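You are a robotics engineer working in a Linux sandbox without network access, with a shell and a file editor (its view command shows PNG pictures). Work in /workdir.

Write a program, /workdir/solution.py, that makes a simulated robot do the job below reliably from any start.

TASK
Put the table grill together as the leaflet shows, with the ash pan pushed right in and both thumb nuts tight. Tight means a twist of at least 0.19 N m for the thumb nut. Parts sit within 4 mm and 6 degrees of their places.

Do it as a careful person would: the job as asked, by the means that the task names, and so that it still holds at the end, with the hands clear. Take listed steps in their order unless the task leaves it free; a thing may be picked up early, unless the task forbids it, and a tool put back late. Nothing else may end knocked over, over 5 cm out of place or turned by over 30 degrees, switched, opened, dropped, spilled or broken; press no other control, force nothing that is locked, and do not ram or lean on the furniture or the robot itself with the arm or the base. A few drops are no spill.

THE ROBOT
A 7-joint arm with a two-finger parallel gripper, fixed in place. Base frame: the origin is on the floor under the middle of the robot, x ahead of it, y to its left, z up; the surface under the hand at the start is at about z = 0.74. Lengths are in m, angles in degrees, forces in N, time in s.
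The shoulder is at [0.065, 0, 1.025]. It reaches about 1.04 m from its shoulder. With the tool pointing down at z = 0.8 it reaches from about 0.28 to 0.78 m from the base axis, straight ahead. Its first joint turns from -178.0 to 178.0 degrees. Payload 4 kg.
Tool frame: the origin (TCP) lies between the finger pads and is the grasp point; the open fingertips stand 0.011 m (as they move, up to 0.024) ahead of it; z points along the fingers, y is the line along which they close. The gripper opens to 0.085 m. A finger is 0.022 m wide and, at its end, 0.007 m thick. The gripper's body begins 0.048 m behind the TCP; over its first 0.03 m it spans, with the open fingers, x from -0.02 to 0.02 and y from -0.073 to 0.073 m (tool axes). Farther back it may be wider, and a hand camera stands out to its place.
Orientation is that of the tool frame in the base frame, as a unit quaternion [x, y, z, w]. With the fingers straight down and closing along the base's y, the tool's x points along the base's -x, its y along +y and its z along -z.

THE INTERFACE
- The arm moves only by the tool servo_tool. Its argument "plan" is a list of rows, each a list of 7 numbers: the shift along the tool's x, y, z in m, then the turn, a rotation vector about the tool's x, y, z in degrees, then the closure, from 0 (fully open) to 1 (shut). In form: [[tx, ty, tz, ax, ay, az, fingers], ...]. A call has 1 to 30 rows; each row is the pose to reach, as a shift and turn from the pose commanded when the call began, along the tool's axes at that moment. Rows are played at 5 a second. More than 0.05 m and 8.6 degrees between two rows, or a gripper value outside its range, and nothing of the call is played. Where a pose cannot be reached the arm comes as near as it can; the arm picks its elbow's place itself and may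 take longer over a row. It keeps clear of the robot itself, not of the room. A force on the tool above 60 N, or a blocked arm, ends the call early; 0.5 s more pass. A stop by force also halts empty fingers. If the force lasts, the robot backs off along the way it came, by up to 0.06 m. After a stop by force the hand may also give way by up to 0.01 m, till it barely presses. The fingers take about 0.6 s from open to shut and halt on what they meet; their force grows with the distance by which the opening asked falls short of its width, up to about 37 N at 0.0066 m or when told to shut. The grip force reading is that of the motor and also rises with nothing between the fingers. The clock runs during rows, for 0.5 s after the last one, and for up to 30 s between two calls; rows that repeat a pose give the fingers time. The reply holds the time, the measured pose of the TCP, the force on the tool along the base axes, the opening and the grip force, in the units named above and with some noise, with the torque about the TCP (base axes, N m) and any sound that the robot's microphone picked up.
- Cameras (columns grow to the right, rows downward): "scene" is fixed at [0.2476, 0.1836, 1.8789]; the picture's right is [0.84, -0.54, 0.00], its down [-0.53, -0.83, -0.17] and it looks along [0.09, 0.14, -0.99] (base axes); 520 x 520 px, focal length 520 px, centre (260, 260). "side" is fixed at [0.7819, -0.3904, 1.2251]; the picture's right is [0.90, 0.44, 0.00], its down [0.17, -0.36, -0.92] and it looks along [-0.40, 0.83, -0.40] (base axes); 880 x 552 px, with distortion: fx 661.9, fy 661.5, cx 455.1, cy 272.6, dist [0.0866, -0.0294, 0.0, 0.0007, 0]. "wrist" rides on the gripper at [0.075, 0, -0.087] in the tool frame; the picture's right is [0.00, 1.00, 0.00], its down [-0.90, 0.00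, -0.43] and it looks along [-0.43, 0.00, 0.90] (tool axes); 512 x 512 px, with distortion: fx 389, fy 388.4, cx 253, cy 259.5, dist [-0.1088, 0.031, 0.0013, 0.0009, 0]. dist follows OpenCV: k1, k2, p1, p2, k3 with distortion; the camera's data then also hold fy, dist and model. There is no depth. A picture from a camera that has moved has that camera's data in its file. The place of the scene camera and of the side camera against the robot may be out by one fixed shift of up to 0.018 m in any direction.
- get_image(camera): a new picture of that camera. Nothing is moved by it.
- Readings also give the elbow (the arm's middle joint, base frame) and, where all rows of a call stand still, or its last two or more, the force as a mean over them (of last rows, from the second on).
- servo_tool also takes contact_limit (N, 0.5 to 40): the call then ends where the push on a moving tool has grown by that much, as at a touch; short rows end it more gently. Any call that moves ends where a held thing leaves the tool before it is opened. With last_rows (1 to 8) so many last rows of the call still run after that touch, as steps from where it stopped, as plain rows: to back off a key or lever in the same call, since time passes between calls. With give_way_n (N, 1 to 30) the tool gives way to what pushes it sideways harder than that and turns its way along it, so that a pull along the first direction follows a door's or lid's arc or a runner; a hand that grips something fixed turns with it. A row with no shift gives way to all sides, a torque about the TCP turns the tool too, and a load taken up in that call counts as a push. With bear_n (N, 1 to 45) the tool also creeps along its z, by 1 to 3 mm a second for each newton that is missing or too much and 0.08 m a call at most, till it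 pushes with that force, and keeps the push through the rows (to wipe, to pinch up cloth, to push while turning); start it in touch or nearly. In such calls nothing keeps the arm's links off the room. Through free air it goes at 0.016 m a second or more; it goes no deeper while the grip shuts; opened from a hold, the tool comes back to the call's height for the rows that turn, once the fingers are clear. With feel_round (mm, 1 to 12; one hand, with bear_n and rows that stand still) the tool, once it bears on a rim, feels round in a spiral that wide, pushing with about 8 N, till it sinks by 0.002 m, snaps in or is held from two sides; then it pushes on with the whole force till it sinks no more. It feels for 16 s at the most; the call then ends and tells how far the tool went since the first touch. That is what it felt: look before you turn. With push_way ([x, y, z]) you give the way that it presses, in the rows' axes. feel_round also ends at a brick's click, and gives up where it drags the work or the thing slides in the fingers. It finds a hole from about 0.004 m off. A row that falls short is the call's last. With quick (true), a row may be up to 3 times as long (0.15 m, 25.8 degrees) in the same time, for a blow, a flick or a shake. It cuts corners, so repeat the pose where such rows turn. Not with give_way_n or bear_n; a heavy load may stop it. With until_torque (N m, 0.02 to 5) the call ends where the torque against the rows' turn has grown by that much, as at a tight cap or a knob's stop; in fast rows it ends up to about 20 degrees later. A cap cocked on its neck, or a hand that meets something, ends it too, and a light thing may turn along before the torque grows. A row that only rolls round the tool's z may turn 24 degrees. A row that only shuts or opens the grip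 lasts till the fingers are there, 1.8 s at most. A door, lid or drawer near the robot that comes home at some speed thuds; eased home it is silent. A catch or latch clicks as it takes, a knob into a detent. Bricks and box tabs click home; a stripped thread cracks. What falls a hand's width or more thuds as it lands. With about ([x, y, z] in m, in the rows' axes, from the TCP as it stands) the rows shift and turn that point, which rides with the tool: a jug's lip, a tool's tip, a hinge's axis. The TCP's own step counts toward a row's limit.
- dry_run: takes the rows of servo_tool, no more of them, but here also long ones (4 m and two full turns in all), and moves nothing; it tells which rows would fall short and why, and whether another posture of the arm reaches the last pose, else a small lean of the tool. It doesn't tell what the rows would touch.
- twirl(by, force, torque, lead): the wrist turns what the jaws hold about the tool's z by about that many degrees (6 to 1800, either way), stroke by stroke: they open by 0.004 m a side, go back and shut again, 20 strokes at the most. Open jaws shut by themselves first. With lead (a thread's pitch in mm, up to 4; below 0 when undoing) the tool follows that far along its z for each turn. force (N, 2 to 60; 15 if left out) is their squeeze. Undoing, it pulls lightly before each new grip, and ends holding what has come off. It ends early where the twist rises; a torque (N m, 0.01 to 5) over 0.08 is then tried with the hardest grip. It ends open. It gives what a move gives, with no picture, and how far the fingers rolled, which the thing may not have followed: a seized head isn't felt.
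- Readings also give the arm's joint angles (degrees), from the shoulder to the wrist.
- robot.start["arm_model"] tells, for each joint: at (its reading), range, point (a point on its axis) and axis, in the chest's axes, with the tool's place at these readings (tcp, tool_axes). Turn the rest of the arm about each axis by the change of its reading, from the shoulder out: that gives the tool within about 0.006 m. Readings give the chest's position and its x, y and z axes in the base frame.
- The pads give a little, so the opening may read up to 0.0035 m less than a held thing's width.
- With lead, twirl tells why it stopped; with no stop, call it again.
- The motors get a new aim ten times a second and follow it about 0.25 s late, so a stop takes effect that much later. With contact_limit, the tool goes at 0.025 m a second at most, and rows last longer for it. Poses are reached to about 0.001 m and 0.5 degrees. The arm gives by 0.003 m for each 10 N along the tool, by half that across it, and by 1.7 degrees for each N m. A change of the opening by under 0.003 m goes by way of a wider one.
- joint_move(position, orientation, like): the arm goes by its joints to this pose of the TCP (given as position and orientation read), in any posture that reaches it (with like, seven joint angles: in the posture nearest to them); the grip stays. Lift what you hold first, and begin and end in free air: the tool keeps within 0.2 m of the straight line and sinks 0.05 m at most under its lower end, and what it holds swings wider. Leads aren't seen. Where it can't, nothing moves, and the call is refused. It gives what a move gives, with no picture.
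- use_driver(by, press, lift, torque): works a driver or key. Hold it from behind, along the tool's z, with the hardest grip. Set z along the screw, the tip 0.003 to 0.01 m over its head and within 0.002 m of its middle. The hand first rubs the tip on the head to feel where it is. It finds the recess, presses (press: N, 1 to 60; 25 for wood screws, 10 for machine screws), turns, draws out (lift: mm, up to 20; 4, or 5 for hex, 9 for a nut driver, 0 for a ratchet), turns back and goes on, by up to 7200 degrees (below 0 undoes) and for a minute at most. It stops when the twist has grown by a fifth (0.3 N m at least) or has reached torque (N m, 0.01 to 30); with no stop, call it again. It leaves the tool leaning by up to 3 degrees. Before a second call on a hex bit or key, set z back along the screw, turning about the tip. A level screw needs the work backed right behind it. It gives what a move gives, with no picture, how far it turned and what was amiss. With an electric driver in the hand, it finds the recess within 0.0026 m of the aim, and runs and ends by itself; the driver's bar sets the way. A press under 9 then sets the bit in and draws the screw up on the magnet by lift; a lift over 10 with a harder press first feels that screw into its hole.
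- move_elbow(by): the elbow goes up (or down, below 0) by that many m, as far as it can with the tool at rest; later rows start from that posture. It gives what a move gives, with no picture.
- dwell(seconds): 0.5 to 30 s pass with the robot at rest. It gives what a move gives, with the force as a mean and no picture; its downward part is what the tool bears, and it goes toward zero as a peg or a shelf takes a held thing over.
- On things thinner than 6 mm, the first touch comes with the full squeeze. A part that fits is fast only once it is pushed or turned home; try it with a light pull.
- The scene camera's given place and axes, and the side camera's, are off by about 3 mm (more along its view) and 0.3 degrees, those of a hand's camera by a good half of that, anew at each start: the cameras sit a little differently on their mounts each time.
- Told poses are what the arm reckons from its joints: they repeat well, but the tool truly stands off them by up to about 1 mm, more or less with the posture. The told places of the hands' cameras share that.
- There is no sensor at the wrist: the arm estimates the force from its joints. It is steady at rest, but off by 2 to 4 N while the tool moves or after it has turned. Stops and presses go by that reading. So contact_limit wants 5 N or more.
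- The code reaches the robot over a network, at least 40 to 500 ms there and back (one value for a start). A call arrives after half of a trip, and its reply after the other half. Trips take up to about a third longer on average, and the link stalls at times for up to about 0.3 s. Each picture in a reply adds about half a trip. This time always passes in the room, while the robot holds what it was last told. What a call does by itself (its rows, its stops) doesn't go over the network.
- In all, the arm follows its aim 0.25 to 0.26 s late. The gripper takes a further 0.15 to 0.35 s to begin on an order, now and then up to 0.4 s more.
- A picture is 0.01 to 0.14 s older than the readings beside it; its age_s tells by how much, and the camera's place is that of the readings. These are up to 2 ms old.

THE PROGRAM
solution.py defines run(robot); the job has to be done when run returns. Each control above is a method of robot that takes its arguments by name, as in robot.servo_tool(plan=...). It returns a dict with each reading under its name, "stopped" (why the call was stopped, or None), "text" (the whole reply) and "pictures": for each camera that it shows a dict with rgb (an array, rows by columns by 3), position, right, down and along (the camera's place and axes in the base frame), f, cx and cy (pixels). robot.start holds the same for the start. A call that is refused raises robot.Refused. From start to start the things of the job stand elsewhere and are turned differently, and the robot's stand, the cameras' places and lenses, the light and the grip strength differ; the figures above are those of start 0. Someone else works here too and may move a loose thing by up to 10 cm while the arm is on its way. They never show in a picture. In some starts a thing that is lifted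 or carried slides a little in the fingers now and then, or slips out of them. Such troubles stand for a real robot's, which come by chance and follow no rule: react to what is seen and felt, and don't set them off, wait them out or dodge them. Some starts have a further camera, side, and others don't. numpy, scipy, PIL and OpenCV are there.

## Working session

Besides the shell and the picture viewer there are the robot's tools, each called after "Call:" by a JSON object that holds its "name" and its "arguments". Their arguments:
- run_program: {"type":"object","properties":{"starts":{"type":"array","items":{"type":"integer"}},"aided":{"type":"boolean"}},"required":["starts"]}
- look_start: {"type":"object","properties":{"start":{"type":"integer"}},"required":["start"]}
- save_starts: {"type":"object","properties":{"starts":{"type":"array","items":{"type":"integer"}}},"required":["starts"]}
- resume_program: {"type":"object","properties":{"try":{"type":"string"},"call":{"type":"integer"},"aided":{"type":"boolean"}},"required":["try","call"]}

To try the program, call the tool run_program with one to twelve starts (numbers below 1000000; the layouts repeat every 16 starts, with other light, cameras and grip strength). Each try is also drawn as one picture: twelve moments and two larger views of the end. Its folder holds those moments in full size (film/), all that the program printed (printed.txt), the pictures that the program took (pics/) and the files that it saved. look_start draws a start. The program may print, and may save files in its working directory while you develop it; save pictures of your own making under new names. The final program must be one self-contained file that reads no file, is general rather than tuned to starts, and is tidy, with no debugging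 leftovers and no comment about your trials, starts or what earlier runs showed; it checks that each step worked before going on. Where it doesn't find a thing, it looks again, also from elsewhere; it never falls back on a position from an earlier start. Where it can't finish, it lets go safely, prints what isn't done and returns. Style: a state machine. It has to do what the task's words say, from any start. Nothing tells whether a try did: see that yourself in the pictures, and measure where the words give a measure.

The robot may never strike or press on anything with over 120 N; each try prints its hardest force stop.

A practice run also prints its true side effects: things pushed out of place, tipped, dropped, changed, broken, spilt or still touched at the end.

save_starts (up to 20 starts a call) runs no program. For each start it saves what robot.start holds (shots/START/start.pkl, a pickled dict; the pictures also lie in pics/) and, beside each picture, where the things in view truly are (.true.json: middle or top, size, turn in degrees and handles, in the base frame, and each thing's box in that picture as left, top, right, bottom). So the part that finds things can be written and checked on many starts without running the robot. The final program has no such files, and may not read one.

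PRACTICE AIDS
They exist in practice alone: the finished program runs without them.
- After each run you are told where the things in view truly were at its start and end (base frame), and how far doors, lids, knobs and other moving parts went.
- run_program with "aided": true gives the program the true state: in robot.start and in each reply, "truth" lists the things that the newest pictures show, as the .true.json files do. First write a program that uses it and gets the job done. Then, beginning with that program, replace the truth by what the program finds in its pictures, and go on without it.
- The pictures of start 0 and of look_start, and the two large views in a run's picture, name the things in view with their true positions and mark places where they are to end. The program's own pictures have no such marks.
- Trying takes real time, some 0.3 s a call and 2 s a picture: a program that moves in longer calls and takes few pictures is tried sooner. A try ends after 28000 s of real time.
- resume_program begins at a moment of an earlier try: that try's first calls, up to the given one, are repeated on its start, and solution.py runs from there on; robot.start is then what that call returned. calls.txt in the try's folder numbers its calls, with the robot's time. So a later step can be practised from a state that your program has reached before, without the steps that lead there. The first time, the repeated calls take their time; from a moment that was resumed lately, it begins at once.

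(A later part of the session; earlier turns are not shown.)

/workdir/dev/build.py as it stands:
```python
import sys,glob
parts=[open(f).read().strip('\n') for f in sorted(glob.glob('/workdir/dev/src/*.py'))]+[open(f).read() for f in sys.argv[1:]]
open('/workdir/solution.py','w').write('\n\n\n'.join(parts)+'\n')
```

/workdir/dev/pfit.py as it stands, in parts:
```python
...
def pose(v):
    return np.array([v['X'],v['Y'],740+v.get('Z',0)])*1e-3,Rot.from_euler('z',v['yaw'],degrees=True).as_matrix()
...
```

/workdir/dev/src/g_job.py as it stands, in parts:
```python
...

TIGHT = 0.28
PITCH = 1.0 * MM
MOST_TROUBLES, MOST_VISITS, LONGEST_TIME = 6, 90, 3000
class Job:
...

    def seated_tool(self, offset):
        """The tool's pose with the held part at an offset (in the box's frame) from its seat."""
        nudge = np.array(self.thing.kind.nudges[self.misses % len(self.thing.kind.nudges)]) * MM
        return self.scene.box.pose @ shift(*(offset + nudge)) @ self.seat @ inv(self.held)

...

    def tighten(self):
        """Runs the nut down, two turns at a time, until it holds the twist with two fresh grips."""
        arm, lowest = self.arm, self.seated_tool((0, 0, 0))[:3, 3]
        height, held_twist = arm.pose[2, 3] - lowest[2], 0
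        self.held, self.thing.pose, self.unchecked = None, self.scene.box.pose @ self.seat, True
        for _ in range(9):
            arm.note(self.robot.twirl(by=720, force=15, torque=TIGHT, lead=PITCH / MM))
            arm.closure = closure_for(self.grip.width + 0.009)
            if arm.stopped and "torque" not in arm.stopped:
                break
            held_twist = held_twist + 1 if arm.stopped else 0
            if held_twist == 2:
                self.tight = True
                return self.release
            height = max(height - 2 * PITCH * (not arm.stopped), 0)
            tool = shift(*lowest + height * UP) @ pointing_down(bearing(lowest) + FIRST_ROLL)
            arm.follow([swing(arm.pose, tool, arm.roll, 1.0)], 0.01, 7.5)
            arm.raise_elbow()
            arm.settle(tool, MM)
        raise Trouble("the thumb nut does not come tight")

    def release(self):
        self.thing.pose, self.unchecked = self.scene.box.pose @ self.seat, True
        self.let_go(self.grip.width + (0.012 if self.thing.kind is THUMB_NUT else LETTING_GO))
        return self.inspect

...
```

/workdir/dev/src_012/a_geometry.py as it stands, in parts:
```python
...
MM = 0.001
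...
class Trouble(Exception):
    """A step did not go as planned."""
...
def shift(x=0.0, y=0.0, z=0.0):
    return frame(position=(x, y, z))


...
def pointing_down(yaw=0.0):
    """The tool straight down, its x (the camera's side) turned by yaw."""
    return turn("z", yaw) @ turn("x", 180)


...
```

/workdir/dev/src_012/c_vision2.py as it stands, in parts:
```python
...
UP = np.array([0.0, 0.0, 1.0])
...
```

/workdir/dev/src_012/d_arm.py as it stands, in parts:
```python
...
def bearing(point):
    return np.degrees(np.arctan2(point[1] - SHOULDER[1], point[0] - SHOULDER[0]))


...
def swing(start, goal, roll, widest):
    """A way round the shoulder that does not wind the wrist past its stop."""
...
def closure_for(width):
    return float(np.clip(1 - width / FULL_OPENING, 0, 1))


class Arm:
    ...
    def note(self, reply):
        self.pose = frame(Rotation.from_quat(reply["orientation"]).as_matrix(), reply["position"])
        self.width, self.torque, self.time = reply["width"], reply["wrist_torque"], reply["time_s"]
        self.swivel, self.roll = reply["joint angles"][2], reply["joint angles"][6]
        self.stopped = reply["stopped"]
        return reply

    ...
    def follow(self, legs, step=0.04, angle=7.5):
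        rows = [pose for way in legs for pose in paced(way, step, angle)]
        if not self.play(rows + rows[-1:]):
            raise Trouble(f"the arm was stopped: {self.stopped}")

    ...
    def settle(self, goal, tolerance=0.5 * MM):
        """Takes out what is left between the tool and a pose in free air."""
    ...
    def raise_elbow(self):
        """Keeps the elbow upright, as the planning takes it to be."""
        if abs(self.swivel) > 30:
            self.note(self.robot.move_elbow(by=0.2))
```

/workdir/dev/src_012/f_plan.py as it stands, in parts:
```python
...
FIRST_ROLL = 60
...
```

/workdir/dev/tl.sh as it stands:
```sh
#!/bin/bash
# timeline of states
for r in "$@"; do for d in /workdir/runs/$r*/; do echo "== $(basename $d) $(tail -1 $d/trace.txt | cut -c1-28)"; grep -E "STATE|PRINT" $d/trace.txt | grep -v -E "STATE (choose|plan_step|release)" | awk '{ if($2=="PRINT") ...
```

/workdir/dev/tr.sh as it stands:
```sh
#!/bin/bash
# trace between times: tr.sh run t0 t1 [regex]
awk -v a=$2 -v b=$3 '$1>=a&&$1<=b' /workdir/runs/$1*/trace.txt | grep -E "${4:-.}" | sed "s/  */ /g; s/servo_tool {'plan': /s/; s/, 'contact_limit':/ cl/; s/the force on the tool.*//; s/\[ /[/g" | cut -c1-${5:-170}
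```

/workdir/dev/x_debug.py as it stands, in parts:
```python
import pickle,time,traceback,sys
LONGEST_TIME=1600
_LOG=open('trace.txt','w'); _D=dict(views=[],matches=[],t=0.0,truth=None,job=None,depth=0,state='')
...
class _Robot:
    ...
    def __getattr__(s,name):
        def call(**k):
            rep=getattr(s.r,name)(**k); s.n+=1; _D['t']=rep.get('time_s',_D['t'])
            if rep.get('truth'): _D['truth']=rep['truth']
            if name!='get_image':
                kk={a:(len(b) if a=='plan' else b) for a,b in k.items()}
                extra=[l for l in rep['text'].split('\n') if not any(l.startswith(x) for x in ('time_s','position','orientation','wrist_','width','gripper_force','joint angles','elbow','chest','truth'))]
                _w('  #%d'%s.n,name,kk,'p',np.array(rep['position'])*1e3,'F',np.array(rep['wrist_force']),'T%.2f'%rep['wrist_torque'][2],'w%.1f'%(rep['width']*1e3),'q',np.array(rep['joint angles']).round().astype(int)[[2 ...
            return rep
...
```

```bash
cd /workdir/dev; ./tr.sh 008_start46 650 880 "twirl|STATE|TRUE|PRINT|move_elbow" 330 | tail -22; ./tr.sh 008_start32 600 945 "twirl|STATE (tighten|start_nut|inspect)|PRINT" 250 | tail -9
```

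```text
 804.2 STATE choose wind shield place 0 grip (-12, 3)
 804.2 STATE plan_step wind shield place 0 grip (-12, 3)
 804.2 STATE fetch cooking grid place 0 grip (-12, 3)
 808.6 #238 move_elbow {'by': 0.2} p [340.5 393.1 975.5] F [-0.2 -0.8 1.2] w19.5 q [24 85 70 5] | out of reach, approached as far as the arm can: row 1
 814.2 view 55 TRUE cooking grid [0.322, 0.633, 0.754] 125.0 0 [0.74, 0.768] mine [323.7 633.5 753.7]
 814.2 STATE cover cooking grid place 0 grip (-12, 3)
 828.1 view 56 TRUE cooking grid [0.323, 0.634, 0.791] 125.0 0 [0.776, 0.805] mine [323.4 633.5 790.6]
 828.1 STATE line_up cooking grid place 0 grip (0, 4)
 831.4 #247 move_elbow {'by': 0.2} p [293.9 613. 809.6] F [1.2 1.7 -3.1] w3.9 q [10 52 69 -119] | out of reach, approached as far as the arm can: row 1
 840.4 view 57 TRUE cooking grid [0.363, 0.346, 0.871] -131.0 1 [0.856, 0.886] mine [362.6 346.3 871.5]
 845.7 STATE lower_in cooking grid place 0 grip (0, 4)
 849.3 STATE back_out cooking grid place 0 grip (0, 4)
 851.4 STATE line_up cooking grid place 0 grip (0, 4)
 851.4 view 58 TRUE cooking grid [0.362, 0.346, 0.87] -131.0 1 [0.854, 0.885] mine [361.8 346.7 870.9]
 856.9 STATE lower_in cooking grid place 0 grip (0, 4)
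 860.4 STATE release cooking grid place 0 grip (0, 4)
 865.1 STATE inspect cooking grid place 0 grip (0, 4)
 869.9 view 59 TRUE cooking grid [0.363, 0.348, 0.85] -131.0 0 [0.836, 0.864] mine [362.8 347.5 849.7]
 869.9 PRINT inspect cooking grid 0.6434704353101945 656 [0.71 -0.42 0.66 -0.03 0.08 -0.1 ]
 869.9 STATE choose cooking grid place 0 grip (0, 4)
 869.9 STATE finish cooking grid place 0 grip (0, 4)
 873.6 PRINT The grill is put together.
 810.3 #229 twirl {'by': 720, 'force': 15, 'torque': 0.28, 'lead': 1.0} p [362.3 589.5 882.3] F [-2.1 -0.1 -0.5] w38.9 q [-11 46 77 -3] | fingers rolled: 720.0 strokes: 7
 822.2 #231 twirl {'by': 720, 'force': 15, 'torque': 0.28, 'lead': 1.0} p [362.1 589.3 882.3] F [-1.4 1.4 -0.8] w38.9 q [-9 46 76 -11] | the twist at the wrist rose to the torque asked for fingers rolled: 2.0 strokes: 2 stopped: the twist at the wris
 825.6 STATE inspect thumb nut place 1 grip (0, 26)
 829.5 PRINT inspect thumb nut 0.7323933041712073 106 [0.04 0.04 0.4 -0.62 0.05 -0.06]
 893.8 STATE inspect wind shield place 0 grip (0, 3)
 896.8 PRINT inspect wind shield 0.7680892474423328 190 [-1.47 -0.05 -1.38 -0.15 -0.19 0.53]
 935.4 STATE inspect cooking grid place 0 grip (12, 40)
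 939.1 PRINT inspect cooking grid 0.7283237113697415 593 [-0.17 -0.45 0.23 0.54 -0.14 0.47]
 941.8 PRINT The grill is put together.
```

```bash
cd /workdir/dev; ./tr.sh 008_start46 480 760 "twirl|STATE (tighten|start_nut|inspect|release)|TRUE|PRINT" 300 | tail -22
```

```text
 554.9 #180 twirl {'by': 720, 'force': 15, 'torque': 0.28, 'lead': 1.0} p [448.5 446.4 883.6] F [-1.4 -3.5 -3.4] w38.6 q [33 68 70 -164] | fingers rolled: 720.0 strokes: 5
 554.9 view 41 TRUE thumb nut [0.448, 0.447, 0.859] 64.0 0 [0.851, 0.867] mine [449.5 447.1 885.5]
 615.0 #182 twirl {'by': 720, 'force': 15, 'torque': 0.28, 'lead': 1.0} p [448.9 446.2 881.6] F [-1.6 -1.4 -2.1] w38.6 q [32 68 70 -164] | fingers rolled: 720.0 strokes: 5
 615.0 view 42 TRUE thumb nut [0.448, 0.447, 0.857] 64.0 0 [0.849, 0.865] mine [449.5 447.1 885.5]
 637.6 #184 twirl {'by': 720, 'force': 15, 'torque': 0.28, 'lead': 1.0} p [448.8 446.4 882. ] F [-2.4 -0.8 0.2] w38.6 q [-5 67 66 -29] | the twist at the wrist rose to the torque asked for fingers rolled: 21.0 strokes: 2 stopped: the twist at the wrist rose to the torque asked for
 637.6 view 43 TRUE thumb nut [0.448, 0.447, 0.857] 37.0 0 [0.849, 0.865] mine [449.5 447.1 885.5]
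 637.6 STATE release thumb nut place 0 grip (0, 26)
 642.7 STATE inspect thumb nut place 0 grip (0, 26)
 647.0 view 44 TRUE thumb nut [0.448, 0.447, 0.857] 37.0 0 [0.849, 0.865] mine [448.5 446.1 856.7]
 647.0 PRINT inspect thumb nut 0.7014860750715178 103 [0.67 -0.06 0.33 0.38 0.54 -0.03]
 654.5 view 45 TRUE thumb nut [0.369, 0.189, 0.748] 109.0 0 [0.74, 0.756] mine [369.7 188.6 748. ]
 665.5 view 46 TRUE thumb nut [0.369, 0.189, 0.786] 108.0 0 [0.777, 0.794] mine [369.1 188.3 786.3]
 670.0 view 47 TRUE thumb nut [0.277, 0.247, 0.884] 97.0 1 [0.876, 0.892] mine [276.7 246.5 885. ]
 676.9 PRINT nut short 0.012535298467006184
 676.9 view 48 TRUE thumb nut [0.276, 0.248, 0.869] 97.0 2 [0.861, 0.878] mine [277. 246.5 884.6]
 729.2 #205 twirl {'by': 720, 'force': 15, 'torque': 0.28, 'lead': 1.0} p [274.1 245.5 895. ] F [0.7 -2.3 -4.7] w0.0 q [123 124 109 -129] | the grip shut on nothing fingers rolled: 357.0 strokes: 5 stopped: the grip shut on nothing
 729.2 view 49 TRUE thumb nut [0.275, 0.247, 0.863] 68.0 0 [0.855, 0.871] mine [277. 246.5 884.6]
 729.2 STATE release thumb nut place 1 grip (0, 26)
 734.2 STATE inspect thumb nut place 1 grip (0, 26)
 750.4 view 50 TRUE thumb nut [0.275, 0.247, 0.863] 69.0 0 [0.855, 0.871] mine [276.3 247.2 857. ]
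 750.4 PRINT inspect thumb nut 0.7917532488804505 106 [0.86 -0.85 1.68 0.39 -0.05 0.12]
 759.5 view 51 TRUE wind shield [0.696, 0.402, 0.787] -163.0 0 [0.74, 0.835] mine [697.5 401.3 787.5]
```

```bash
cd /workdir/dev; python3 - <<'EOF'
p='src/g_job.py'; s=open(p).read()
a=s.index('    def tighten(self):'); b=s.index('    def release(self):')
s=s[:a]+'''    def tighten(self):
        """Runs the nut down, two turns at a time, then pulls it as tight as the hardest grip allows."""
        lowest = self.seated_tool((0, 0, 0))[:3, 3]
        height = self.arm.pose[2, 3] - lowest[2]
        self.held, self.thing.pose, self.unchecked = None, self.scene.box.pose @ self.seat, True
        for turns in range(2, 14, 2):
            place = lowest + max(height - turns * PITCH, 0) * UP
            if self.screw(place, 720, 15, SNUG) and any(self.screw(place, 60, 60, torque) for torque in TIGHT):
                self.tight = True
                return self.release
        raise Trouble("the thumb nut does not come tight")

'''+s[b:]
s=s.replace('''    def seated_tool(self, offset):''','''    def screw(self, place, angle, squeeze, torque):
        """Twirls the nut on and rolls the open hand back at a place; tells whether the twist rose to the torque."""
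        arm = self.arm
        stop = arm.note(self.robot.twirl(by=angle, force=squeeze, torque=torque, lead=PITCH / MM))["stopped"]
        arm.closure = closure_for(self.grip.width + 0.009)
        if stop and "torque" not in stop:
            raise Trouble(f"the thumb nut does not turn: {stop}")
        tool = shift(*place) @ pointing_down(bearing(place) + FIRST_ROLL)
        arm.follow([swing(arm.pose, tool, arm.roll, 1.0)], 0.01, 7.5)
        arm.raise_elbow()
        arm.settle(tool, MM)
        return bool(stop)

    def seated_tool(self, offset):''')
s=s.replace("TIGHT = 0.28\n","SNUG, TIGHT = 0.15, (0.28, 0.22, 0.195)\n")
open(p,'w').write(s)
s=open('x_debug.py').read()
s=s.replace("'w%.1f'%(rep['width']*1e3),","'w%.1f'%(rep['width']*1e3),'g%.0f'%rep['gripper_force'],").replace('LONGEST_TIME=1600','LONGEST_TIME=1700')
open('x_debug.py','w').write(s)
EOF
python3 build.py x_debug.py; python3 -c "
import sys; sys.path.insert(0,'/workdir'); import solution"
```

```text
(no output)
```

Call:
{"name": "run_program", "arguments": {"starts": [48,51,52,53,54,55,57,59,60,61,62,63], "aided": true}}

```text
start 48: the program ran to its end; ended at 871 s after 270 calls; force stops 0; side effects: none; picture: runs/014_start48/film.png
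truly, at the start (base frame, m): grill fire box middle [0.439, 0.482, 0.801], turned -57.0 degrees; ash pan middle [0.621, 0.26, 0.754], turned 125.0 degrees; coal grate middle [0.156, 0.596, 0.753], turned -46.0 degrees; cooking grid middle [0.211, 0.744, 0.754], turned -36.0 degrees; wind shield middle [0.738, 0.431, 0.787], turned 121.0 degrees; fire brick middle [0.015, 0.653, 0.763], turned 148.0 degrees; grill handle middle [0.085, 0.501, 0.752], turned 117.0 degrees; fire brick middle [0.42, 0.148, 0.763], turned -72.0 degrees; grill handle middle [0.526, 0.104, 0.752], turned -79.0 degrees; thumb nut middle [0.318, 0.319, 0.748], turned -144.0 degrees; thumb nut middle [0.442, 0.25, 0.748], turned -139.0 degrees
truly, at the end (base frame, m): grill fire box middle [0.439, 0.482, 0.801], turned -57.0 degrees; ash pan middle [0.42, 0.469, 0.776], turned -57.0 degrees; coal grate middle [0.435, 0.479, 0.803], turned -57.0 degrees; cooking grid middle [0.435, 0.48, 0.85], turned -57.0 degrees; wind shield middle [0.474, 0.504, 0.862], turned -57.0 degrees; fire brick middle [0.389, 0.553, 0.813], turned 123.0 degrees; grill handle middle [0.356, 0.601, 0.857], turned 124.0 degrees; fire brick middle [0.482, 0.407, 0.813], turned -57.0 degrees; grill handle middle [0.515, 0.358, 0.857], turned -56.0 degrees; thumb nut middle [0.508, 0.369, 0.857], turned -118.0 degrees; thumb nut middle [0.363, 0.59, 0.857], turned -54.0 degrees; table grill leaflet middle [0.44, 0.834, 0.873], turned -39.0 degrees
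The grill is put together.

start 51: the program ran to its end; ended at 955 s after 310 calls; force stops 0; side effects: none; picture: runs/014_start51/film.png
truly, at the start (base frame, m): grill fire box middle [0.393, 0.388, 0.801], turned -46.0 degrees; ash pan middle [0.597, 0.154, 0.754], turned -11.0 degrees; coal grate middle [0.107, 0.591, 0.753], turned -35.0 degrees; cooking grid middle [0.193, 0.741, 0.754], turned 142.0 degrees; wind shield middle [0.754, 0.389, 0.787], turned 137.0 degrees; fire brick middle [-0.04, 0.649, 0.763], turned 112.0 degrees; grill handle middle [0.023, 0.48, 0.752], turned 22.0 degrees; fire brick middle [0.468, 0.093, 0.763], turned -148.0 degrees; grill handle middle [0.252, 0.286, 0.752], turned 35.0 degrees; thumb nut middle [0.144, 0.424, 0.748], turned 147.0 degrees; thumb nut middle [0.339, 0.251, 0.748], turned 105.0 degrees
truly, at the end (base frame, m): grill fire box middle [0.451, 0.421, 0.801], turned -16.0 degrees; ash pan middle [0.445, 0.399, 0.776], turned -16.0 degrees; coal grate middle [0.451, 0.417, 0.803], turned -16.0 degrees; cooking grid middle [0.451, 0.416, 0.85], turned 164.0 degrees; wind shield middle [0.463, 0.461, 0.862], turned -16.0 degrees; fire brick middle [0.366, 0.439, 0.813], turned 165.0 degrees; grill handle middle [0.59, 0.378, 0.857], turned -15.0 degrees; fire brick middle [0.533, 0.393, 0.813], turned -15.0 degrees; grill handle middle [0.311, 0.455, 0.857], turned 164.0 degrees; thumb nut middle [0.577, 0.381, 0.857], turned 140.0 degrees; thumb nut middle [0.323, 0.452, 0.857], turned -172.0 degrees; table grill leaflet middle [0.427, 0.781, 0.873], turned -45.0 degrees
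fetch: the fingers did not close on the part
The grill is put together.

start 52: the program ran to its end; ended at 1031 s after 336 calls; force stops 0; side effects: none; picture: runs/014_start52/film.png
truly, at the start (base frame, m): grill fire box middle [0.69, 0.093, 0.801], turned 101.0 degrees; ash pan middle [0.572, -0.204, 0.754], turned -77.0 degrees; coal grate middle [0.479, 0.517, 0.753], turned 33.0 degrees; cooking grid middle [0.715, 0.433, 0.754], turned -106.0 degrees; wind shield middle [0.884, -0.125, 0.787], turned 95.0 degrees; fire brick middle [0.436, 0.239, 0.763], turned 68.0 degrees; grill handle middle [0.417, 0.333, 0.752], turned -155.0 degrees; fire brick middle [0.619, -0.404, 0.763], turned 93.0 degrees; grill handle middle [0.423, -0.294, 0.752], turned -101.0 degrees; thumb nut middle [0.445, 0.101, 0.748], turned -4.0 degrees; thumb nut middle [0.471, -0.034, 0.748], turned 71.0 degrees
truly, at the end (base frame, m): grill fire box middle [0.636, 0.052, 0.801], turned -60.0 degrees; ash pan middle [0.617, 0.04, 0.776], turned -60.0 degrees; coal grate middle [0.633, 0.05, 0.803], turned -60.0 degrees; cooking grid middle [0.632, 0.05, 0.85], turned -60.0 degrees; wind shield middle [0.673, 0.074, 0.862], turned -60.0 degrees; fire brick middle [0.674, -0.026, 0.813], turned 121.0 degrees; grill handle middle [0.706, -0.076, 0.857], turned -60.0 degrees; fire brick middle [0.59, 0.125, 0.813], turned 120.0 degrees; grill handle middle [0.559, 0.175, 0.857], turned 120.0 degrees; thumb nut middle [0.566, 0.164, 0.857], turned 52.0 degrees; thumb nut middle [0.698, -0.064, 0.857], turned 118.0 degrees; table grill leaflet middle [0.915, 0.275, 0.873], turned -89.0 degrees
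The grill is put together.

start 53: the program ran to its end; ended at 927 s after 272 calls; force stops 0; side effects: none; picture: runs/014_start53/film.png
truly, at the start (base frame, m): grill fire box middle [0.551, 0.154, 0.801], turned 176.0 degrees; ash pan middle [0.586, -0.176, 0.754], turned -14.0 degrees; coal grate middle [0.551, 0.424, 0.753], turned -86.0 degrees; cooking grid middle [0.683, 0.411, 0.754], turned -90.0 degrees; wind shield middle [0.739, -0.101, 0.787], turned 105.0 degrees; fire brick middle [0.453, 0.619, 0.763], turned 10.0 degrees; grill handle middle [0.422, 0.463, 0.752], turned 135.0 degrees; fire brick middle [0.376, 0.007, 0.763], turned -7.0 degrees; grill handle middle [0.425, -0.179, 0.752], turned -73.0 degrees; thumb nut middle [0.595, 0.275, 0.748], turned 71.0 degrees; thumb nut middle [0.565, 0.015, 0.748], turned -179.0 degrees
truly, at the end (base frame, m): grill fire box middle [0.551, 0.154, 0.801], turned 176.0 degrees; ash pan middle [0.553, 0.177, 0.776], turned 176.0 degrees; coal grate middle [0.55, 0.159, 0.803], turned -4.0 degrees; cooking grid middle [0.552, 0.158, 0.85], turned 176.0 degrees; wind shield middle [0.548, 0.112, 0.862], turned 177.0 degrees; fire brick middle [0.638, 0.154, 0.813], turned -3.0 degrees; grill handle middle [0.407, 0.168, 0.857], turned 176.0 degrees; fire brick middle [0.465, 0.164, 0.813], turned -4.0 degrees; grill handle middle [0.696, 0.149, 0.857], turned -4.0 degrees; thumb nut middle [0.683, 0.15, 0.857], turned 79.0 degrees; thumb nut middle [0.42, 0.168, 0.857], turned -106.0 degrees; table grill leaflet middle [0.868, 0.434, 0.873], turned -91.0 degrees
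The grill is put together.

start 54: the program ran to its end; ended at 926 s after 292 calls; force stops 0; side effects: none; picture: runs/014_start54/film.png
truly, at the start (base frame, m): grill fire box middle [0.553, 0.115, 0.801], turned -77.0 degrees; ash pan middle [0.572, -0.167, 0.754], turned -96.0 degrees; coal grate middle [0.491, 0.399, 0.753], turned -96.0 degrees; cooking grid middle [0.63, 0.512, 0.754], turned 90.0 degrees; wind shield middle [0.775, -0.038, 0.787], turned 70.0 degrees; fire brick middle [0.485, 0.556, 0.763], turned -70.0 degrees; grill handle middle [0.369, 0.496, 0.752], turned -101.0 degrees; fire brick middle [0.394, -0.229, 0.763], turned -54.0 degrees; grill handle middle [0.372, 0.055, 0.752], turned 47.0 degrees; thumb nut middle [0.394, 0.148, 0.748], turned -96.0 degrees; thumb nut middle [0.349, -0.063, 0.748], turned 82.0 degrees
truly, at the end (base frame, m): grill fire box middle [0.584, 0.114, 0.801], turned -117.0 degrees; ash pan middle [0.563, 0.123, 0.776], turned -117.0 degrees; coal grate middle [0.58, 0.116, 0.803], turned -117.0 degrees; cooking grid middle [0.58, 0.117, 0.85], turned 63.0 degrees; wind shield middle [0.621, 0.093, 0.862], turned -117.0 degrees; fire brick middle [0.619, 0.194, 0.813], turned -117.0 degrees; grill handle middle [0.514, -0.014, 0.857], turned -117.0 degrees; fire brick middle [0.541, 0.039, 0.813], turned -117.0 degrees; grill handle middle [0.645, 0.246, 0.857], turned 64.0 degrees; thumb nut middle [0.52, -0.002, 0.857], turned -84.0 degrees; thumb nut middle [0.639, 0.234, 0.857], turned 168.0 degrees
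line_up: the arm was stopped: stopped in row 7: the held thing left the tool; the commanded pose is now the measured one
The grill is put together.

start 55: the program ran to its end; ended at 11 s after 9 calls; force stops 0; side effects: none; picture: runs/014_start55/film.png
truly, at the start (base frame, m): grill fire box middle [0.446, 0.437, 0.801], turned 47.0 degrees; ash pan middle [0.627, 0.288, 0.754], turned 40.0 degrees; coal grate middle [0.156, 0.619, 0.753], turned -64.0 degrees; cooking grid middle [0.253, 0.784, 0.754], turned -30.0 degrees; wind shield middle [0.788, 0.409, 0.787], turned -51.0 degrees; fire brick middle [0.02, 0.703, 0.763], turned -174.0 degrees; grill handle middle [0.252, 0.432, 0.752], turned 46.0 degrees; fire brick middle [0.754, 0.18, 0.763], turned -160.0 degrees; grill handle middle [0.566, 0.148, 0.752], turned -36.0 degrees; thumb nut middle [0.377, 0.518, 0.748], turned -112.0 degrees; thumb nut middle [0.445, 0.284, 0.748], turned -81.0 degrees
truly, at the end (base frame, m): grill fire box middle [0.446, 0.437, 0.801], turned 47.0 degrees; ash pan middle [0.627, 0.288, 0.754], turned 40.0 degrees; coal grate middle [0.156, 0.619, 0.753], turned -64.0 degrees; cooking grid middle [0.253, 0.784, 0.754], turned -30.0 degrees; wind shield middle [0.788, 0.409, 0.787], turned -51.0 degrees; fire brick middle [0.02, 0.703, 0.763], turned -174.0 degrees; grill handle middle [0.252, 0.432, 0.752], turned 46.0 degrees; fire brick middle [0.754, 0.18, 0.763], turned -160.0 degrees; grill handle middle [0.566, 0.148, 0.752], turned -36.0 degrees; thumb nut middle [0.377, 0.518, 0.748], turned -112.0 degrees; thumb nut middle [0.445, 0.284, 0.748], turned -81.0 degrees
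survey: the arm was stopped: stopped in row 3: the arm was blocked (arm near the robot's body); the commanded pose is now the measured one
survey: the arm was stopped: stopped in row 3: the arm was blocked (arm near the robot's body); the commanded pose is now the measured one
survey: the arm was stopped: stopped in row 2: the arm was blocked (arm near the robot's body); the commanded pose is now the measured one
survey: the arm was stopped: stopped in row 2: the arm was blocked (arm near the robot's body); the commanded pose is now the measured one
survey: the arm was stopped: stopped in row 2: the arm was blocked (arm near the robot's body); the commanded pose is now the measured one
survey: the arm was stopped: stopped in row 2: the arm was blocked (arm near the robot's body); the commanded pose is now the measured one
survey: the arm was stopped: stopped in row 2: the arm was blocked (arm near the robot's body); the commanded pose is now the measured one
Not done: ash pan, fire brick, fire brick, coal grate, handle, handle, thumb nut, thumb nut, wind shield, cooking grid
give_up: the arm was stopped: stopped in row 2: the arm was blocked (arm near the robot's body); the commanded pose is now the measured one

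start 57: the program ran to its end; ended at 1456 s after 626 calls; force stops 0; side effects: none; picture: runs/014_start57/film.png
truly, at the start (base frame, m): grill fire box middle [0.488, 0.428, 0.801], turned -40.0 degrees; ash pan middle [0.688, 0.132, 0.754], turned 140.0 degrees; coal grate middle [0.023, 0.594, 0.753], turned -57.0 degrees; cooking grid middle [0.258, 0.639, 0.754], turned 162.0 degrees; wind shield middle [0.727, 0.247, 0.787], turned -45.0 degrees; fire brick middle [0.252, 0.342, 0.763], turned 134.0 degrees; grill handle middle [0.403, 0.295, 0.752], turned -51.0 degrees; fire brick middle [0.741, 0.384, 0.763], turned -89.0 degrees; grill handle middle [0.538, 0.096, 0.752], turned 142.0 degrees; thumb nut middle [0.23, 0.475, 0.748], turned 164.0 degrees; thumb nut middle [0.506, 0.208, 0.748], turned -101.0 degrees
truly, at the end (base frame, m): grill fire box middle [0.487, 0.397, 0.801], turned -21.0 degrees; ash pan middle [0.479, 0.376, 0.776], turned -21.0 degrees; coal grate middle [0.485, 0.393, 0.803], turned -21.0 degrees; cooking grid middle [0.258, 0.639, 0.754], turned 162.0 degrees; wind shield middle [0.727, 0.247, 0.787], turned -45.0 degrees; fire brick middle [0.566, 0.363, 0.813], turned 159.0 degrees; grill handle middle [0.349, 0.443, 0.857], turned 160.0 degrees; fire brick middle [0.404, 0.424, 0.813], turned -20.0 degrees; grill handle middle [0.621, 0.342, 0.857], turned -20.0 degrees; thumb nut middle [0.362, 0.439, 0.857], turned -148.0 degrees; thumb nut middle [0.609, 0.346, 0.857], turned -54.0 degrees
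take_stock: not in sight: wind shield
take_stock: not in sight: wind shield
take_stock: not in sight: wind shield
take_stock: not in sight: wind shield
take_stock: not in sight: wind shield
take_stock: not in sight: wind shield
take_stock: not in sight: wind shield
Not done: wind shield, cooking grid

start 59: the program ran to its end; ended at 1336 s after 559 calls; force stops 0; side effects: none; picture: runs/014_start59/film.png
truly, at the start (base frame, m): grill fire box middle [0.406, 0.499, 0.801], turned 123.0 degrees; ash pan middle [0.545, 0.246, 0.754], turned -53.0 degrees; coal grate middle [0.12, 0.643, 0.753], turned -45.0 degrees; cooking grid middle [0.129, 0.821, 0.754], turned 134.0 degrees; wind shield middle [0.753, 0.431, 0.787], turned -41.0 degrees; fire brick middle [0.005, 0.582, 0.763], turned 175.0 degrees; grill handle middle [0.113, 0.392, 0.752], turned -23.0 degrees; fire brick middle [0.717, 0.154, 0.763], turned -154.0 degrees; grill handle middle [0.351, 0.279, 0.752], turned 160.0 degrees; thumb nut middle [0.184, 0.444, 0.748], turned -52.0 degrees; thumb nut middle [0.277, 0.43, 0.748], turned -73.0 degrees
truly, at the end (base frame, m): grill fire box middle [0.377, 0.381, 0.801], turned 84.0 degrees; ash pan middle [0.4, 0.381, 0.776], turned 85.0 degrees; coal grate middle [0.382, 0.383, 0.803], turned -96.0 degrees; cooking grid middle [0.129, 0.821, 0.754], turned 134.0 degrees; wind shield middle [0.746, 0.356, 0.758], turned -27.0 degrees; fire brick middle [0.39, 0.468, 0.813], turned 84.0 degrees; grill handle middle [0.394, 0.525, 0.857], turned 85.0 degrees; fire brick middle [0.373, 0.295, 0.813], turned -96.0 degrees; grill handle middle [0.368, 0.236, 0.857], turned -94.0 degrees; thumb nut middle [0.394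, 0.512, 0.857], turned -32.0 degrees; thumb nut middle [0.369, 0.249, 0.857], turned 14.0 degrees
fetch: the arm was stopped: stopped in row 6: the held thing left the tool; the commanded pose is now the measured one
set_aside: the arm was stopped: stopped in row 13: the held thing left the tool; the commanded pose is now the measured one
take_stock: not in sight: wind shield
take_stock: not in sight: wind shield
take_stock: not in sight: wind shield
take_stock: not in sight: wind shield
take_stock: not in sight: wind shield
take_stock: the arm was stopped: stopped in row 11: the arm was blocked (arm near the robot's body); the commanded pose is now the measured one
Not done: wind shield, cooking grid

start 60: the program ran to its end; ended at 1040 s after 339 calls; force stops 0; side effects: none; picture: runs/014_start60/film.png
truly, at the start (base frame, m): grill fire box middle [0.606, 0.147, 0.801], turned -93.0 degrees; ash pan middle [0.619, -0.153, 0.754], turned -70.0 degrees; coal grate middle [0.516, 0.506, 0.753], turned 19.0 degrees; cooking grid middle [0.702, 0.503, 0.754], turned -101.0 degrees; wind shield middle [0.845, -0.05, 0.787], turned 128.0 degrees; fire brick middle [0.432, 0.363, 0.763], turned -88.0 degrees; grill handle middle [0.413, 0.641, 0.752], turned -93.0 degrees; fire brick middle [0.425, -0.284, 0.763], turned 32.0 degrees; grill handle middle [0.433, -0.148, 0.752], turned -11.0 degrees; thumb nut middle [0.471, 0.237, 0.748], turned 30.0 degrees; thumb nut middle [0.435, 0.142, 0.748], turned 61.0 degrees
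truly, at the end (base frame, m): grill fire box middle [0.605, 0.149, 0.801], turned -102.0 degrees; ash pan middle [0.583, 0.153, 0.776], turned -102.0 degrees; coal grate middle [0.602, 0.15, 0.803], turned -102.0 degrees; cooking grid middle [0.6, 0.149, 0.85], turned -102.0 degrees; wind shield middle [0.647, 0.14, 0.862], turned -102.0 degrees; fire brick middle [0.582, 0.065, 0.813], turned -102.0 degrees; grill handle middle [0.571, 0.008, 0.857], turned -102.0 degrees; fire brick middle [0.619, 0.234, 0.813], turned -102.0 degrees; grill handle middle [0.63, 0.292, 0.857], turned 79.0 degrees; thumb nut middle [0.574, 0.02, 0.857], turned 10.0 degrees; thumb nut middle [0.627, 0.279, 0.857], turned 88.0 degrees; table grill leaflet middle [0.899, 0.325, 0.873], turned -87.0 degrees
fetch: the thumb nut is not in the fingers
fetch: the arm was stopped: stopped in row 6: the held thing left the tool; the commanded pose is now the measured one
The grill is put together.

start 61: the program ran to its end; ended at 789 s after 422 calls; force stops 0; side effects: none; picture: runs/014_start61/film.png
truly, at the start (base frame, m): grill fire box middle [0.366, 0.539, 0.801], turned -60.0 degrees; ash pan middle [0.562, 0.33, 0.754], turned -33.0 degrees; coal grate middle [0.109, 0.706, 0.753], turned -45.0 degrees; cooking grid middle [0.232, 0.822, 0.754], turned -40.0 degrees; wind shield middle [0.591, 0.06, 0.787], turned 174.0 degrees; fire brick middle [-0.052, 0.757, 0.763], turned -7.0 degrees; grill handle middle [0.029, 0.596, 0.752], turned 109.0 degrees; fire brick middle [0.203, 0.396, 0.763], turned 67.0 degrees; grill handle middle [0.469, 0.196, 0.752], turned -158.0 degrees; thumb nut middle [0.081, 0.482, 0.748], turned -110.0 degrees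; thumb nut middle [0.281, 0.41, 0.748], turned -179.0 degrees
truly, at the end (base frame, m): grill fire box middle [0.364, 0.511, 0.801], turned -1.0 degrees; ash pan middle [0.364, 0.488, 0.776], turned -1.0 degrees; coal grate middle [0.109, 0.706, 0.753], turned -45.0 degrees; cooking grid middle [0.232, 0.822, 0.754], turned -40.0 degrees; wind shield middle [0.591, 0.06, 0.787], turned 174.0 degrees; fire brick middle [-0.108, 0.63, 0.747], turned 138.0 degrees; grill handle middle [0.029, 0.596, 0.752], turned 109.0 degrees; fire brick middle [0.451, 0.506, 0.813], turned -1.0 degrees; grill handle middle [0.469, 0.196, 0.752], turned -158.0 degrees; thumb nut middle [0.081, 0.482, 0.748], turned -110.0 degrees; thumb nut middle [0.281, 0.41, 0.748], turned -179.0 degrees
line_up: the arm was stopped: stopped in row 9: the held thing left the tool; the commanded pose is now the measured one
take_stock: not in sight: fire brick
take_stock: not in sight: fire brick
take_stock: not in sight: fire brick
take_stock: not in sight: fire brick
take_stock: not in sight: fire brick
take_stock: not in sight: fire brick
Not done: fire brick, coal grate, handle, handle, thumb nut, thumb nut, wind shield, cooking grid

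start 62: the program ran to its end; ended at 915 s after 284 calls; force stops 0; side effects: none; picture: runs/014_start62/film.png
truly, at the start (base frame, m): grill fire box middle [0.359, 0.35, 0.801], turned 49.0 degrees; ash pan middle [0.547, 0.175, 0.754], turned -48.0 degrees; coal grate middle [0.081, 0.495, 0.753], turned -67.0 degrees; cooking grid middle [0.323, 0.633, 0.754], turned 125.0 degrees; wind shield middle [0.696, 0.401, 0.787], turned -163.0 degrees; fire brick middle [0.214, 0.509, 0.763], turned -131.0 degrees; grill handle middle [0.053, 0.709, 0.752], turned -33.0 degrees; fire brick middle [0.734, 0.182, 0.763], turned 165.0 degrees; grill handle middle [0.478, 0.028, 0.752], turned -66.0 degrees; thumb nut middle [0.2, 0.438, 0.748], turned 86.0 degrees; thumb nut middle [0.369, 0.189, 0.748], turned 109.0 degrees
truly, at the end (base frame, m): grill fire box middle [0.358, 0.35, 0.801], turned 49.0 degrees; ash pan middle [0.376, 0.335, 0.776], turned 49.0 degrees; coal grate middle [0.363, 0.348, 0.803], turned 49.0 degrees; cooking grid middle [0.363, 0.347, 0.85], turned -131.0 degrees; wind shield middle [0.327, 0.377, 0.862], turned 49.0 degrees; fire brick middle [0.418, 0.412, 0.813], turned -131.0 degrees; grill handle middle [0.268, 0.237, 0.857], turned -131.0 degrees; fire brick middle [0.305, 0.281, 0.813], turned -132.0 degrees; grill handle middle [0.456, 0.457, 0.857], turned 51.0 degrees; thumb nut middle [0.448, 0.447, 0.857], turned 113.0 degrees; thumb nut middle [0.275, 0.247, 0.857], turned 123.0 degrees
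The grill is put together.

start 63: the program ran to its end; ended at 974 s after 277 calls; force stops 0; side effects: none; picture: runs/014_start63/film.png
truly, at the start (base frame, m): grill fire box middle [0.393, 0.462, 0.801], turned -40.0 degrees; ash pan middle [0.572, 0.212, 0.754], turned -75.0 degrees; coal grate middle [0.059, 0.51, 0.753], turned 53.0 degrees; cooking grid middle [0.201, 0.693, 0.754], turned -43.0 degrees; wind shield middle [0.776, 0.358, 0.787], turned -96.0 degrees; fire brick middle [0.036, 0.692, 0.763], turned -162.0 degrees; grill handle middle [0.228, 0.402, 0.752], turned -149.0 degrees; fire brick middle [0.674, 0.021, 0.763], turned -57.0 degrees; grill handle middle [0.475, 0.068, 0.752], turned 143.0 degrees; thumb nut middle [0.164, 0.485, 0.748], turned -51.0 degrees; thumb nut middle [0.393, 0.306, 0.748], turned -133.0 degrees
truly, at the end (base frame, m): grill fire box middle [0.477, 0.402, 0.801], turned -18.0 degrees; ash pan middle [0.47, 0.381, 0.776], turned -18.0 degrees; coal grate middle [0.476, 0.399, 0.803], turned -18.0 degrees; cooking grid middle [0.475, 0.398, 0.85], turned -18.0 degrees; wind shield middle [0.489, 0.443, 0.862], turned -18.0 degrees; fire brick middle [0.392, 0.426, 0.813], turned 162.0 degrees; grill handle middle [0.614, 0.353, 0.857], turned -17.0 degrees; fire brick middle [0.558, 0.371, 0.813], turned -18.0 degrees; grill handle middle [0.337, 0.443, 0.857], turned 162.0 degrees; thumb nut middle [0.601, 0.358, 0.857], turned -45.0 degrees; thumb nut middle [0.35, 0.439, 0.857], turned -111.0 degrees; table grill leaflet middle [0.473, 0.703, 0.873], turned -49.0 degrees
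The grill is put together.
```

```bash
cd /workdir/dev; rm -rf src_014; cp -r src src_014; ./tl.sh 014 | sed 's/line_up/LU/g; s/lower_in/LI/g; s/inspect/I/g; s/fetch/F/g; s/the commanded pose is now the measured one//' | cut -c1-900
```

```text
== 014_start48  870.6 END real 1321 cpu 65 
[None] 0:survey 20:calibrate 49:take_stock 49:arrange [pan] 49:F 93:set_aside 107:arrange 107:F 120:LU 135:slide_in 152:I [brick] 154:F 177:LU 186:LI 194:I 196:F 211:LU 220:LI 228:I [grate] 230:F 247:LU 255:LI 266:I [handle] 268:F 283:LU 292:LI 299:I 300:F 319:LU 333:LI 339:I [nut] 340:F 357:LU 364:start_nut 368:tighten 567:I 568:F 583:LU 592:start_nut 595:tighten 793:I [shield] 795:F 809:LU 821:LI 829:I [grid] 831:F 849:LU 860:LI 866:I 867:finish 
  !!870.6  The grill is put together.

== 014_start51  954.8 END real 1408 cpu 70 
[None] 0:survey 22:calibrate 53:take_stock 53:arrange 53:slide_box [box] 109:arrange [pan] 109:F 
  !!126.5  F: the fingers did not close on the part
126:recover 129:seek 139:arrange 139:F 161:LU 169:slide_in 186:I [brick] 187:F 201:LU 213:LI 221:I 222:F 237:LU 247:LI 255:I [grate] 257:F 275:LU 284:LI 295:I [handle] 297:F 314:LU 326:LI 333:I 334:F 348:LU 363:LI 370:I [nut] 371:F 386:LU 396:start_nut 399:tighten 604:I 605:F 622:LU 631:start_nut 633:back_out 634:LU 641:start_nut 644:tighten 864:I [shield] 865:F 880:LU 893:LI 898:back_out 901:LU 904:LI 912:I [grid] 914:F 932:LU 943:LI 950:I 952:finish 
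  !!954.8  The grill is put together.

== 014_start52 1031.0 END real 1521 cpu 77 
[None] 0:survey 18:calibrate 47:take_stock 47:arrange 47:slide_box [box] 136:arrange 136:slide_box 175:arrange [pan] 175:F 196:LU 205:slide_in 223:I [brick] 224:F 243:LU 253:LI 261:I 263:F 279:LU 289:LI 298:I [grate] 300:F 316:LU 327:LI 339:I [handle] 340:F 358:LU 370:LI 376:I 377:F 395:LU 407:LI 414:I [nut] 416:F 431:LU 440:start_nut 443:tighten 642:I 644:F 658:LU 663:start_nut 667:tighten 868:I [shield] 870:F 888:LU 906:LI 911:back_out 913:LU 917:LI 922:back_out 924:LU 924:set_aside 946:F 963:LU 977:LI 985:I [grid] 987:F 1007:LU 1019:LI 1026:I 1028:finish 
  !!1031.0  The grill is put together.

== 014_start53  926.6 END real 1386 cpu 66 
[None] 0:survey 20:calibrate 52:take_stock 52:arrange [pan] 52:F 97:LU 113:slide_in 131:I [brick] 133:F 148:LU 157:LI 166:I 167:F 183:LU 197:LI 206:I [grate] 208:F 225:LU 237:LI 244:back_out 247:LU 252:LI 259:back_out 262:LU 269:LI 281:I [handle] 282:F 302:LU 310:LI 317:I 319:F 339:LU 347:LI 355:I [nut] 356:F 375:LU 385:start_nut 388:tighten 592:I 594:F 609:LU 617:start_nut 620:tighten 819:I [shield] 821:F 840:LU 850:LI 859:I [grid] 866:F 888:LU 901:LI 904:back_out 906:LU 914:LI 921:I 923:finish 
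  !!926.6  The grill is put together.

== 014_start54  925.5 END real 1399 cpu 70 
[None] 0:survey 17:calibrate 46:take_stock 46:arrange 46:slide_box [box] 111:arrange [pan] 111:F 131:LU 151:slide_in 168:I [brick] 170:F 187:LU 
  !!189.6  LU: the arm was stopped: stopped in row 7: the held thing left the tool; 
189:recover 192:seek 195:F 211:LU 218:LI 226:I 228:F 246:LU 255:LI 263:I [grate] 265:F 283:LU 292:LI 303:I [handle] 305:F 321:LU 332:LI 339:I 340:F 359:LU 368:LI 375:I [nut] 376:F 395:LU 400:start_nut 404:tighten 598:I 599:F 613:LU 622:start_nut 625:tighten 844:I [shield] 846:F 864:LU 878:LI 886:I [grid] 887:F 904:LU 914:LI 921:I 922:finish 
  !!925.5  The grill is put together.

== 014_start55   11.0 END real 9 cpu 1 err 
[None] 0:survey 
  !!2.0  survey: the arm was stopped: stopped in row 3: the arm was blocked (arm near the robot's body); 
2:recover 2:survey 
  !!3.3  survey: the arm was stopped: stopped in row 3: the arm was blocked (arm near the robot's body); 
3:recover 3:survey 
  !!4.4  survey: the arm was stopped: stopped in row 2: the arm was blocked (arm near the robot's body); 
4:recover 4:survey 
  !!5.5  survey: the arm was stopped: stopped in row 2: the arm was blocked (arm near the robot's body); 
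5:recover 5:survey 
  !!6.6  survey: the arm was stopped: stopped in row 2: the arm was blocked (arm near the robot's body); 
6:recover 6:survey 
  !!7.7  survey: the arm was stopped: stopped in row 2: the arm was blocked (arm near the robot's body); 
7:recover 7:survey 
  !!8.8  survey: the arm was stopped: stopped in row 2: the arm was blocked (arm near the robot's body); 
8:give_up 
  !!8.8  Not done: ash pan, fire brick, fire brick, coal grate, handle, handle, thumb nut, thumb nut, wind shield, cooking grid

  !!11.0  give_up: the arm was stopped: stopped in row 2: the arm was blocked (arm near the robot's body); 

== 014_start57 1456.0 END real 1990 cpu 168
[None] 0:survey 23:calibrate 53:take_stock 53:arrange [handle] 53:F 101:set_aside 116:arrange 116:slide_box [box] 144:arrange [pan] 144:F 167:set_aside 187:arrange 187:F 205:LU 214:slide_in 233:I [brick] 234:F 251:LU 260:LI 268:I 270:F 286:set_aside 299:F 315:LU 326:LI 335:I [grate] 337:F 357:LU 365:LI 377:I [handle] 378:F 394:LU 407:LI 413:I 414:F 432:LU 440:LI 447:I [nut] 448:F 463:LU 472:start_nut 475:tighten 675:I 676:F 692:LU 702:start_nut 705:tighten 913:I [shield] 915:F 920:seek [0] 938:take_stock 
  !!1003.7  take_stock: not in sight: wind shield
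1003:recover 1009:seek_box 1015:take_stock 
  !!1077.0  take_stock: not in sight: wind shield
1077:recover 1083:seek_box 1087:take_stock 
  !!1153.1  take_stock: not in sight: wind shield
1153:recover 1158:seek_box 1164:take_stock 
  !!1225.0  take_stock: not in sight: wind shield
1225:recover 1229:seek_box 1234:take_stock 
  !!1299.8  take_stock: not in sight: wind shield
1299:recover 1305:seek_box 1311:take_stock 
  !!1372.0  take_stock: not in sight: wind shield
1372:recover 1377:seek_box 1382:take_stock 
  !!1448.1  take_stock: not in sight: wind shield
1448:give_up 
  !!1448.1  Not done: wind shield, cooking grid

== 014_start59 1335.8 END real 1880 cpu 153
[None] 0:survey 21:calibrate 50:take_stock 50:arrange [handle] 50:F 92:set_aside 110:arrange 110:slide_box [box] 149:arrange [pan] 149:F 174:LU 188:slide_in 205:I [brick] 207:F 224:LU 234:LI 242:I 244:F 258:LU 265:LI 273:I [grate] 275:F 290:LU 300:LI 311:I [handle] 312:F 329:LU 346:LI 353:I 354:F 
  !!375.9  F: the arm was stopped: stopped in row 6: the held thing left the tool; 
375:recover 379:seek 385:F 406:set_aside 420:F 439:LU 450:LI 456:I [nut] 457:F 472:LU 479:start_nut 482:tighten 687:I 688:F 705:LU 715:start_nut 718:back_out 719:LU 723:start_nut 726:tighten 929:I [shield] 930:F 949:set_aside 
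  !!956.5  set_aside: the arm was stopped: stopped in row 13: the held thing left the tool; 
956:recover 959:seek [None] 976:take_stock 
  !!1037.8  take_stock: not in sight: wind shield
1037:recover 1044:seek_box 1050:take_stock 
  !!1109.2  take_stock: not in sight: wind shield
1109:recover 1114:seek_box 1119:take_stock 
  !!1179.4  take_stock: not in sight: wind shield
1179:recover 1184:seek_box 1190:take_stock 
  !!1247.0  take_stock: not in sight: wind shield
1247:recover 1252:seek_box 1257:take_stock 
  !!1317.0  take_stock: not in sight: wind shield
1317:recover 1323:seek_box 1329:take_stock 
  !!1333.5  take_stock: the arm was stopped: stopped in row 11: the arm was blocked (arm near the robot's body); 
1333:give_up 
  !!1333.5  Not done: wind shield, cooking grid

== 014_start60 1039.8 END real 1509 cpu 89 
[None] 0:survey 18:calibrate 47:take_stock 47:arrange 47:slide_box [box] 99:arrange [pan] 99:F 117:LU 138:slide_in 156:I [brick] 157:F 175:LU 188:LI 189:back_out 190:LU 190:set_aside 206:F 224:LU 233:LI 241:I 242:F 257:LU 265:LI 274:I [grate] 276:F 295:LU 307:LI 318:I [handle] 320:F 336:LU 344:LI 351:I 352:F 370:LU 379:LI 386:I [nut] 388:F 
  !!402.8  F: the thumb nut is not in the fingers
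402:recover 405:seek 410:F 424:LU 432:start_nut 434:back_out 436:LU 436:start_nut 439:tighten 660:I 661:F 
  !!676.3  F: the arm was stopped: stopped in row 6: the held thing left the tool; 
676:recover 679:seek 684:F 699:LU 707:start_nut 710:tighten 910:I [shield] 912:F 926:LU 939:LI 947:I [grid] 949:F 975:set_aside 995:F 1014:LU 1029:LI 1035:I 1036:finish 
  !!1039.8  The grill is put together.

== 014_start61  788.6 END real 1097 cpu 133
[None] 0:survey 23:calibrate 52:take_stock 52:arrange 52:slide_box [box] 118:arrange [pan] 118:F 138:LU 148:slide_in 167:I [brick] 169:F 189:LU 200:LI 209:I 211:F 232:set_aside 245:F 262:LU 
  !!265.0  LU: the arm was stopped: stopped in row 9: the held thing left the tool; 
265:recover 268:seek [1] 284:take_stock 
  !!359.8  take_stock: not in sight: fire brick
359:recover 366:seek_box 371:take_stock 
  !!442.4  take_stock: not in sight: fire brick
442:recover 449:seek_box 456:take_stock 
  !!525.9  take_stock: not in sight: fire brick
525:recover 532:seek_box 537:take_stock 
  !!609.3  take_stock: not in sight: fire brick
609:recover 616:seek_box 622:take_stock 
  !!690.2  take_stock: not in sight: fire brick
690:recover 697:seek_box 705:take_stock 
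  !!779.0  take_stock: not in sight: fire brick
779:give_up 
  !!779.0  Not done: fire brick, coal grate, handle, handle, thumb nut, thumb nut, wind shield, cooking grid

== 014_start62  915.3 END real 1347 cpu 61 
[None] 0:survey 23:calibrate 51:take_stock 51:arrange [pan] 51:F 93:LU 104:slide_in 122:I [brick] 123:F 141:LU 150:LI 158:I 159:F 173:LU 181:LI 189:I [grate] 191:F 211:LU 221:LI 232:I [handle] 234:F 250:LU 261:LI 267:I 269:F 287:LU 297:LI 303:I [nut] 305:F 321:LU 326:start_nut 330:tighten 532:I 533:F 547:LU 552:start_nut 553:back_out 554:LU 557:start_nut 560:back_out 561:LU 564:start_nut 566:back_out 567:LU 571:start_nut 574:tighten 833:I [shield] 834:F 852:LU 865:LI 873:I [grid] 874:F 892:LU 904:LI 910:I 912:finish 
  !!915.3  The grill is put together.

== 014_start63  973.9 END real 1413 cpu 68 
[None] 0:survey 24:calibrate 54:take_stock 54:arrange 54:slide_box [box] 116:arrange [pan] 116:F 140:LU 158:slide_in 177:I [brick] 179:F 197:LU 206:LI 215:I 216:F 237:LU 245:LI 254:I [grate] 256:F 276:LU 285:LI 297:I [handle] 298:F 318:LU 331:LI 339:I 340:F 360:LU 370:LI 378:I [nut] 379:F 396:LU 405:start_nut 408:tighten 635:I 636:F 651:LU 659:start_nut 663:tighten 880:I [shield] 882:F 905:LU 914:LI 923:I [grid] 925:F 948:LU 961:LI 969:I 970:finish 
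  !!973.9  The grill is put together.
```

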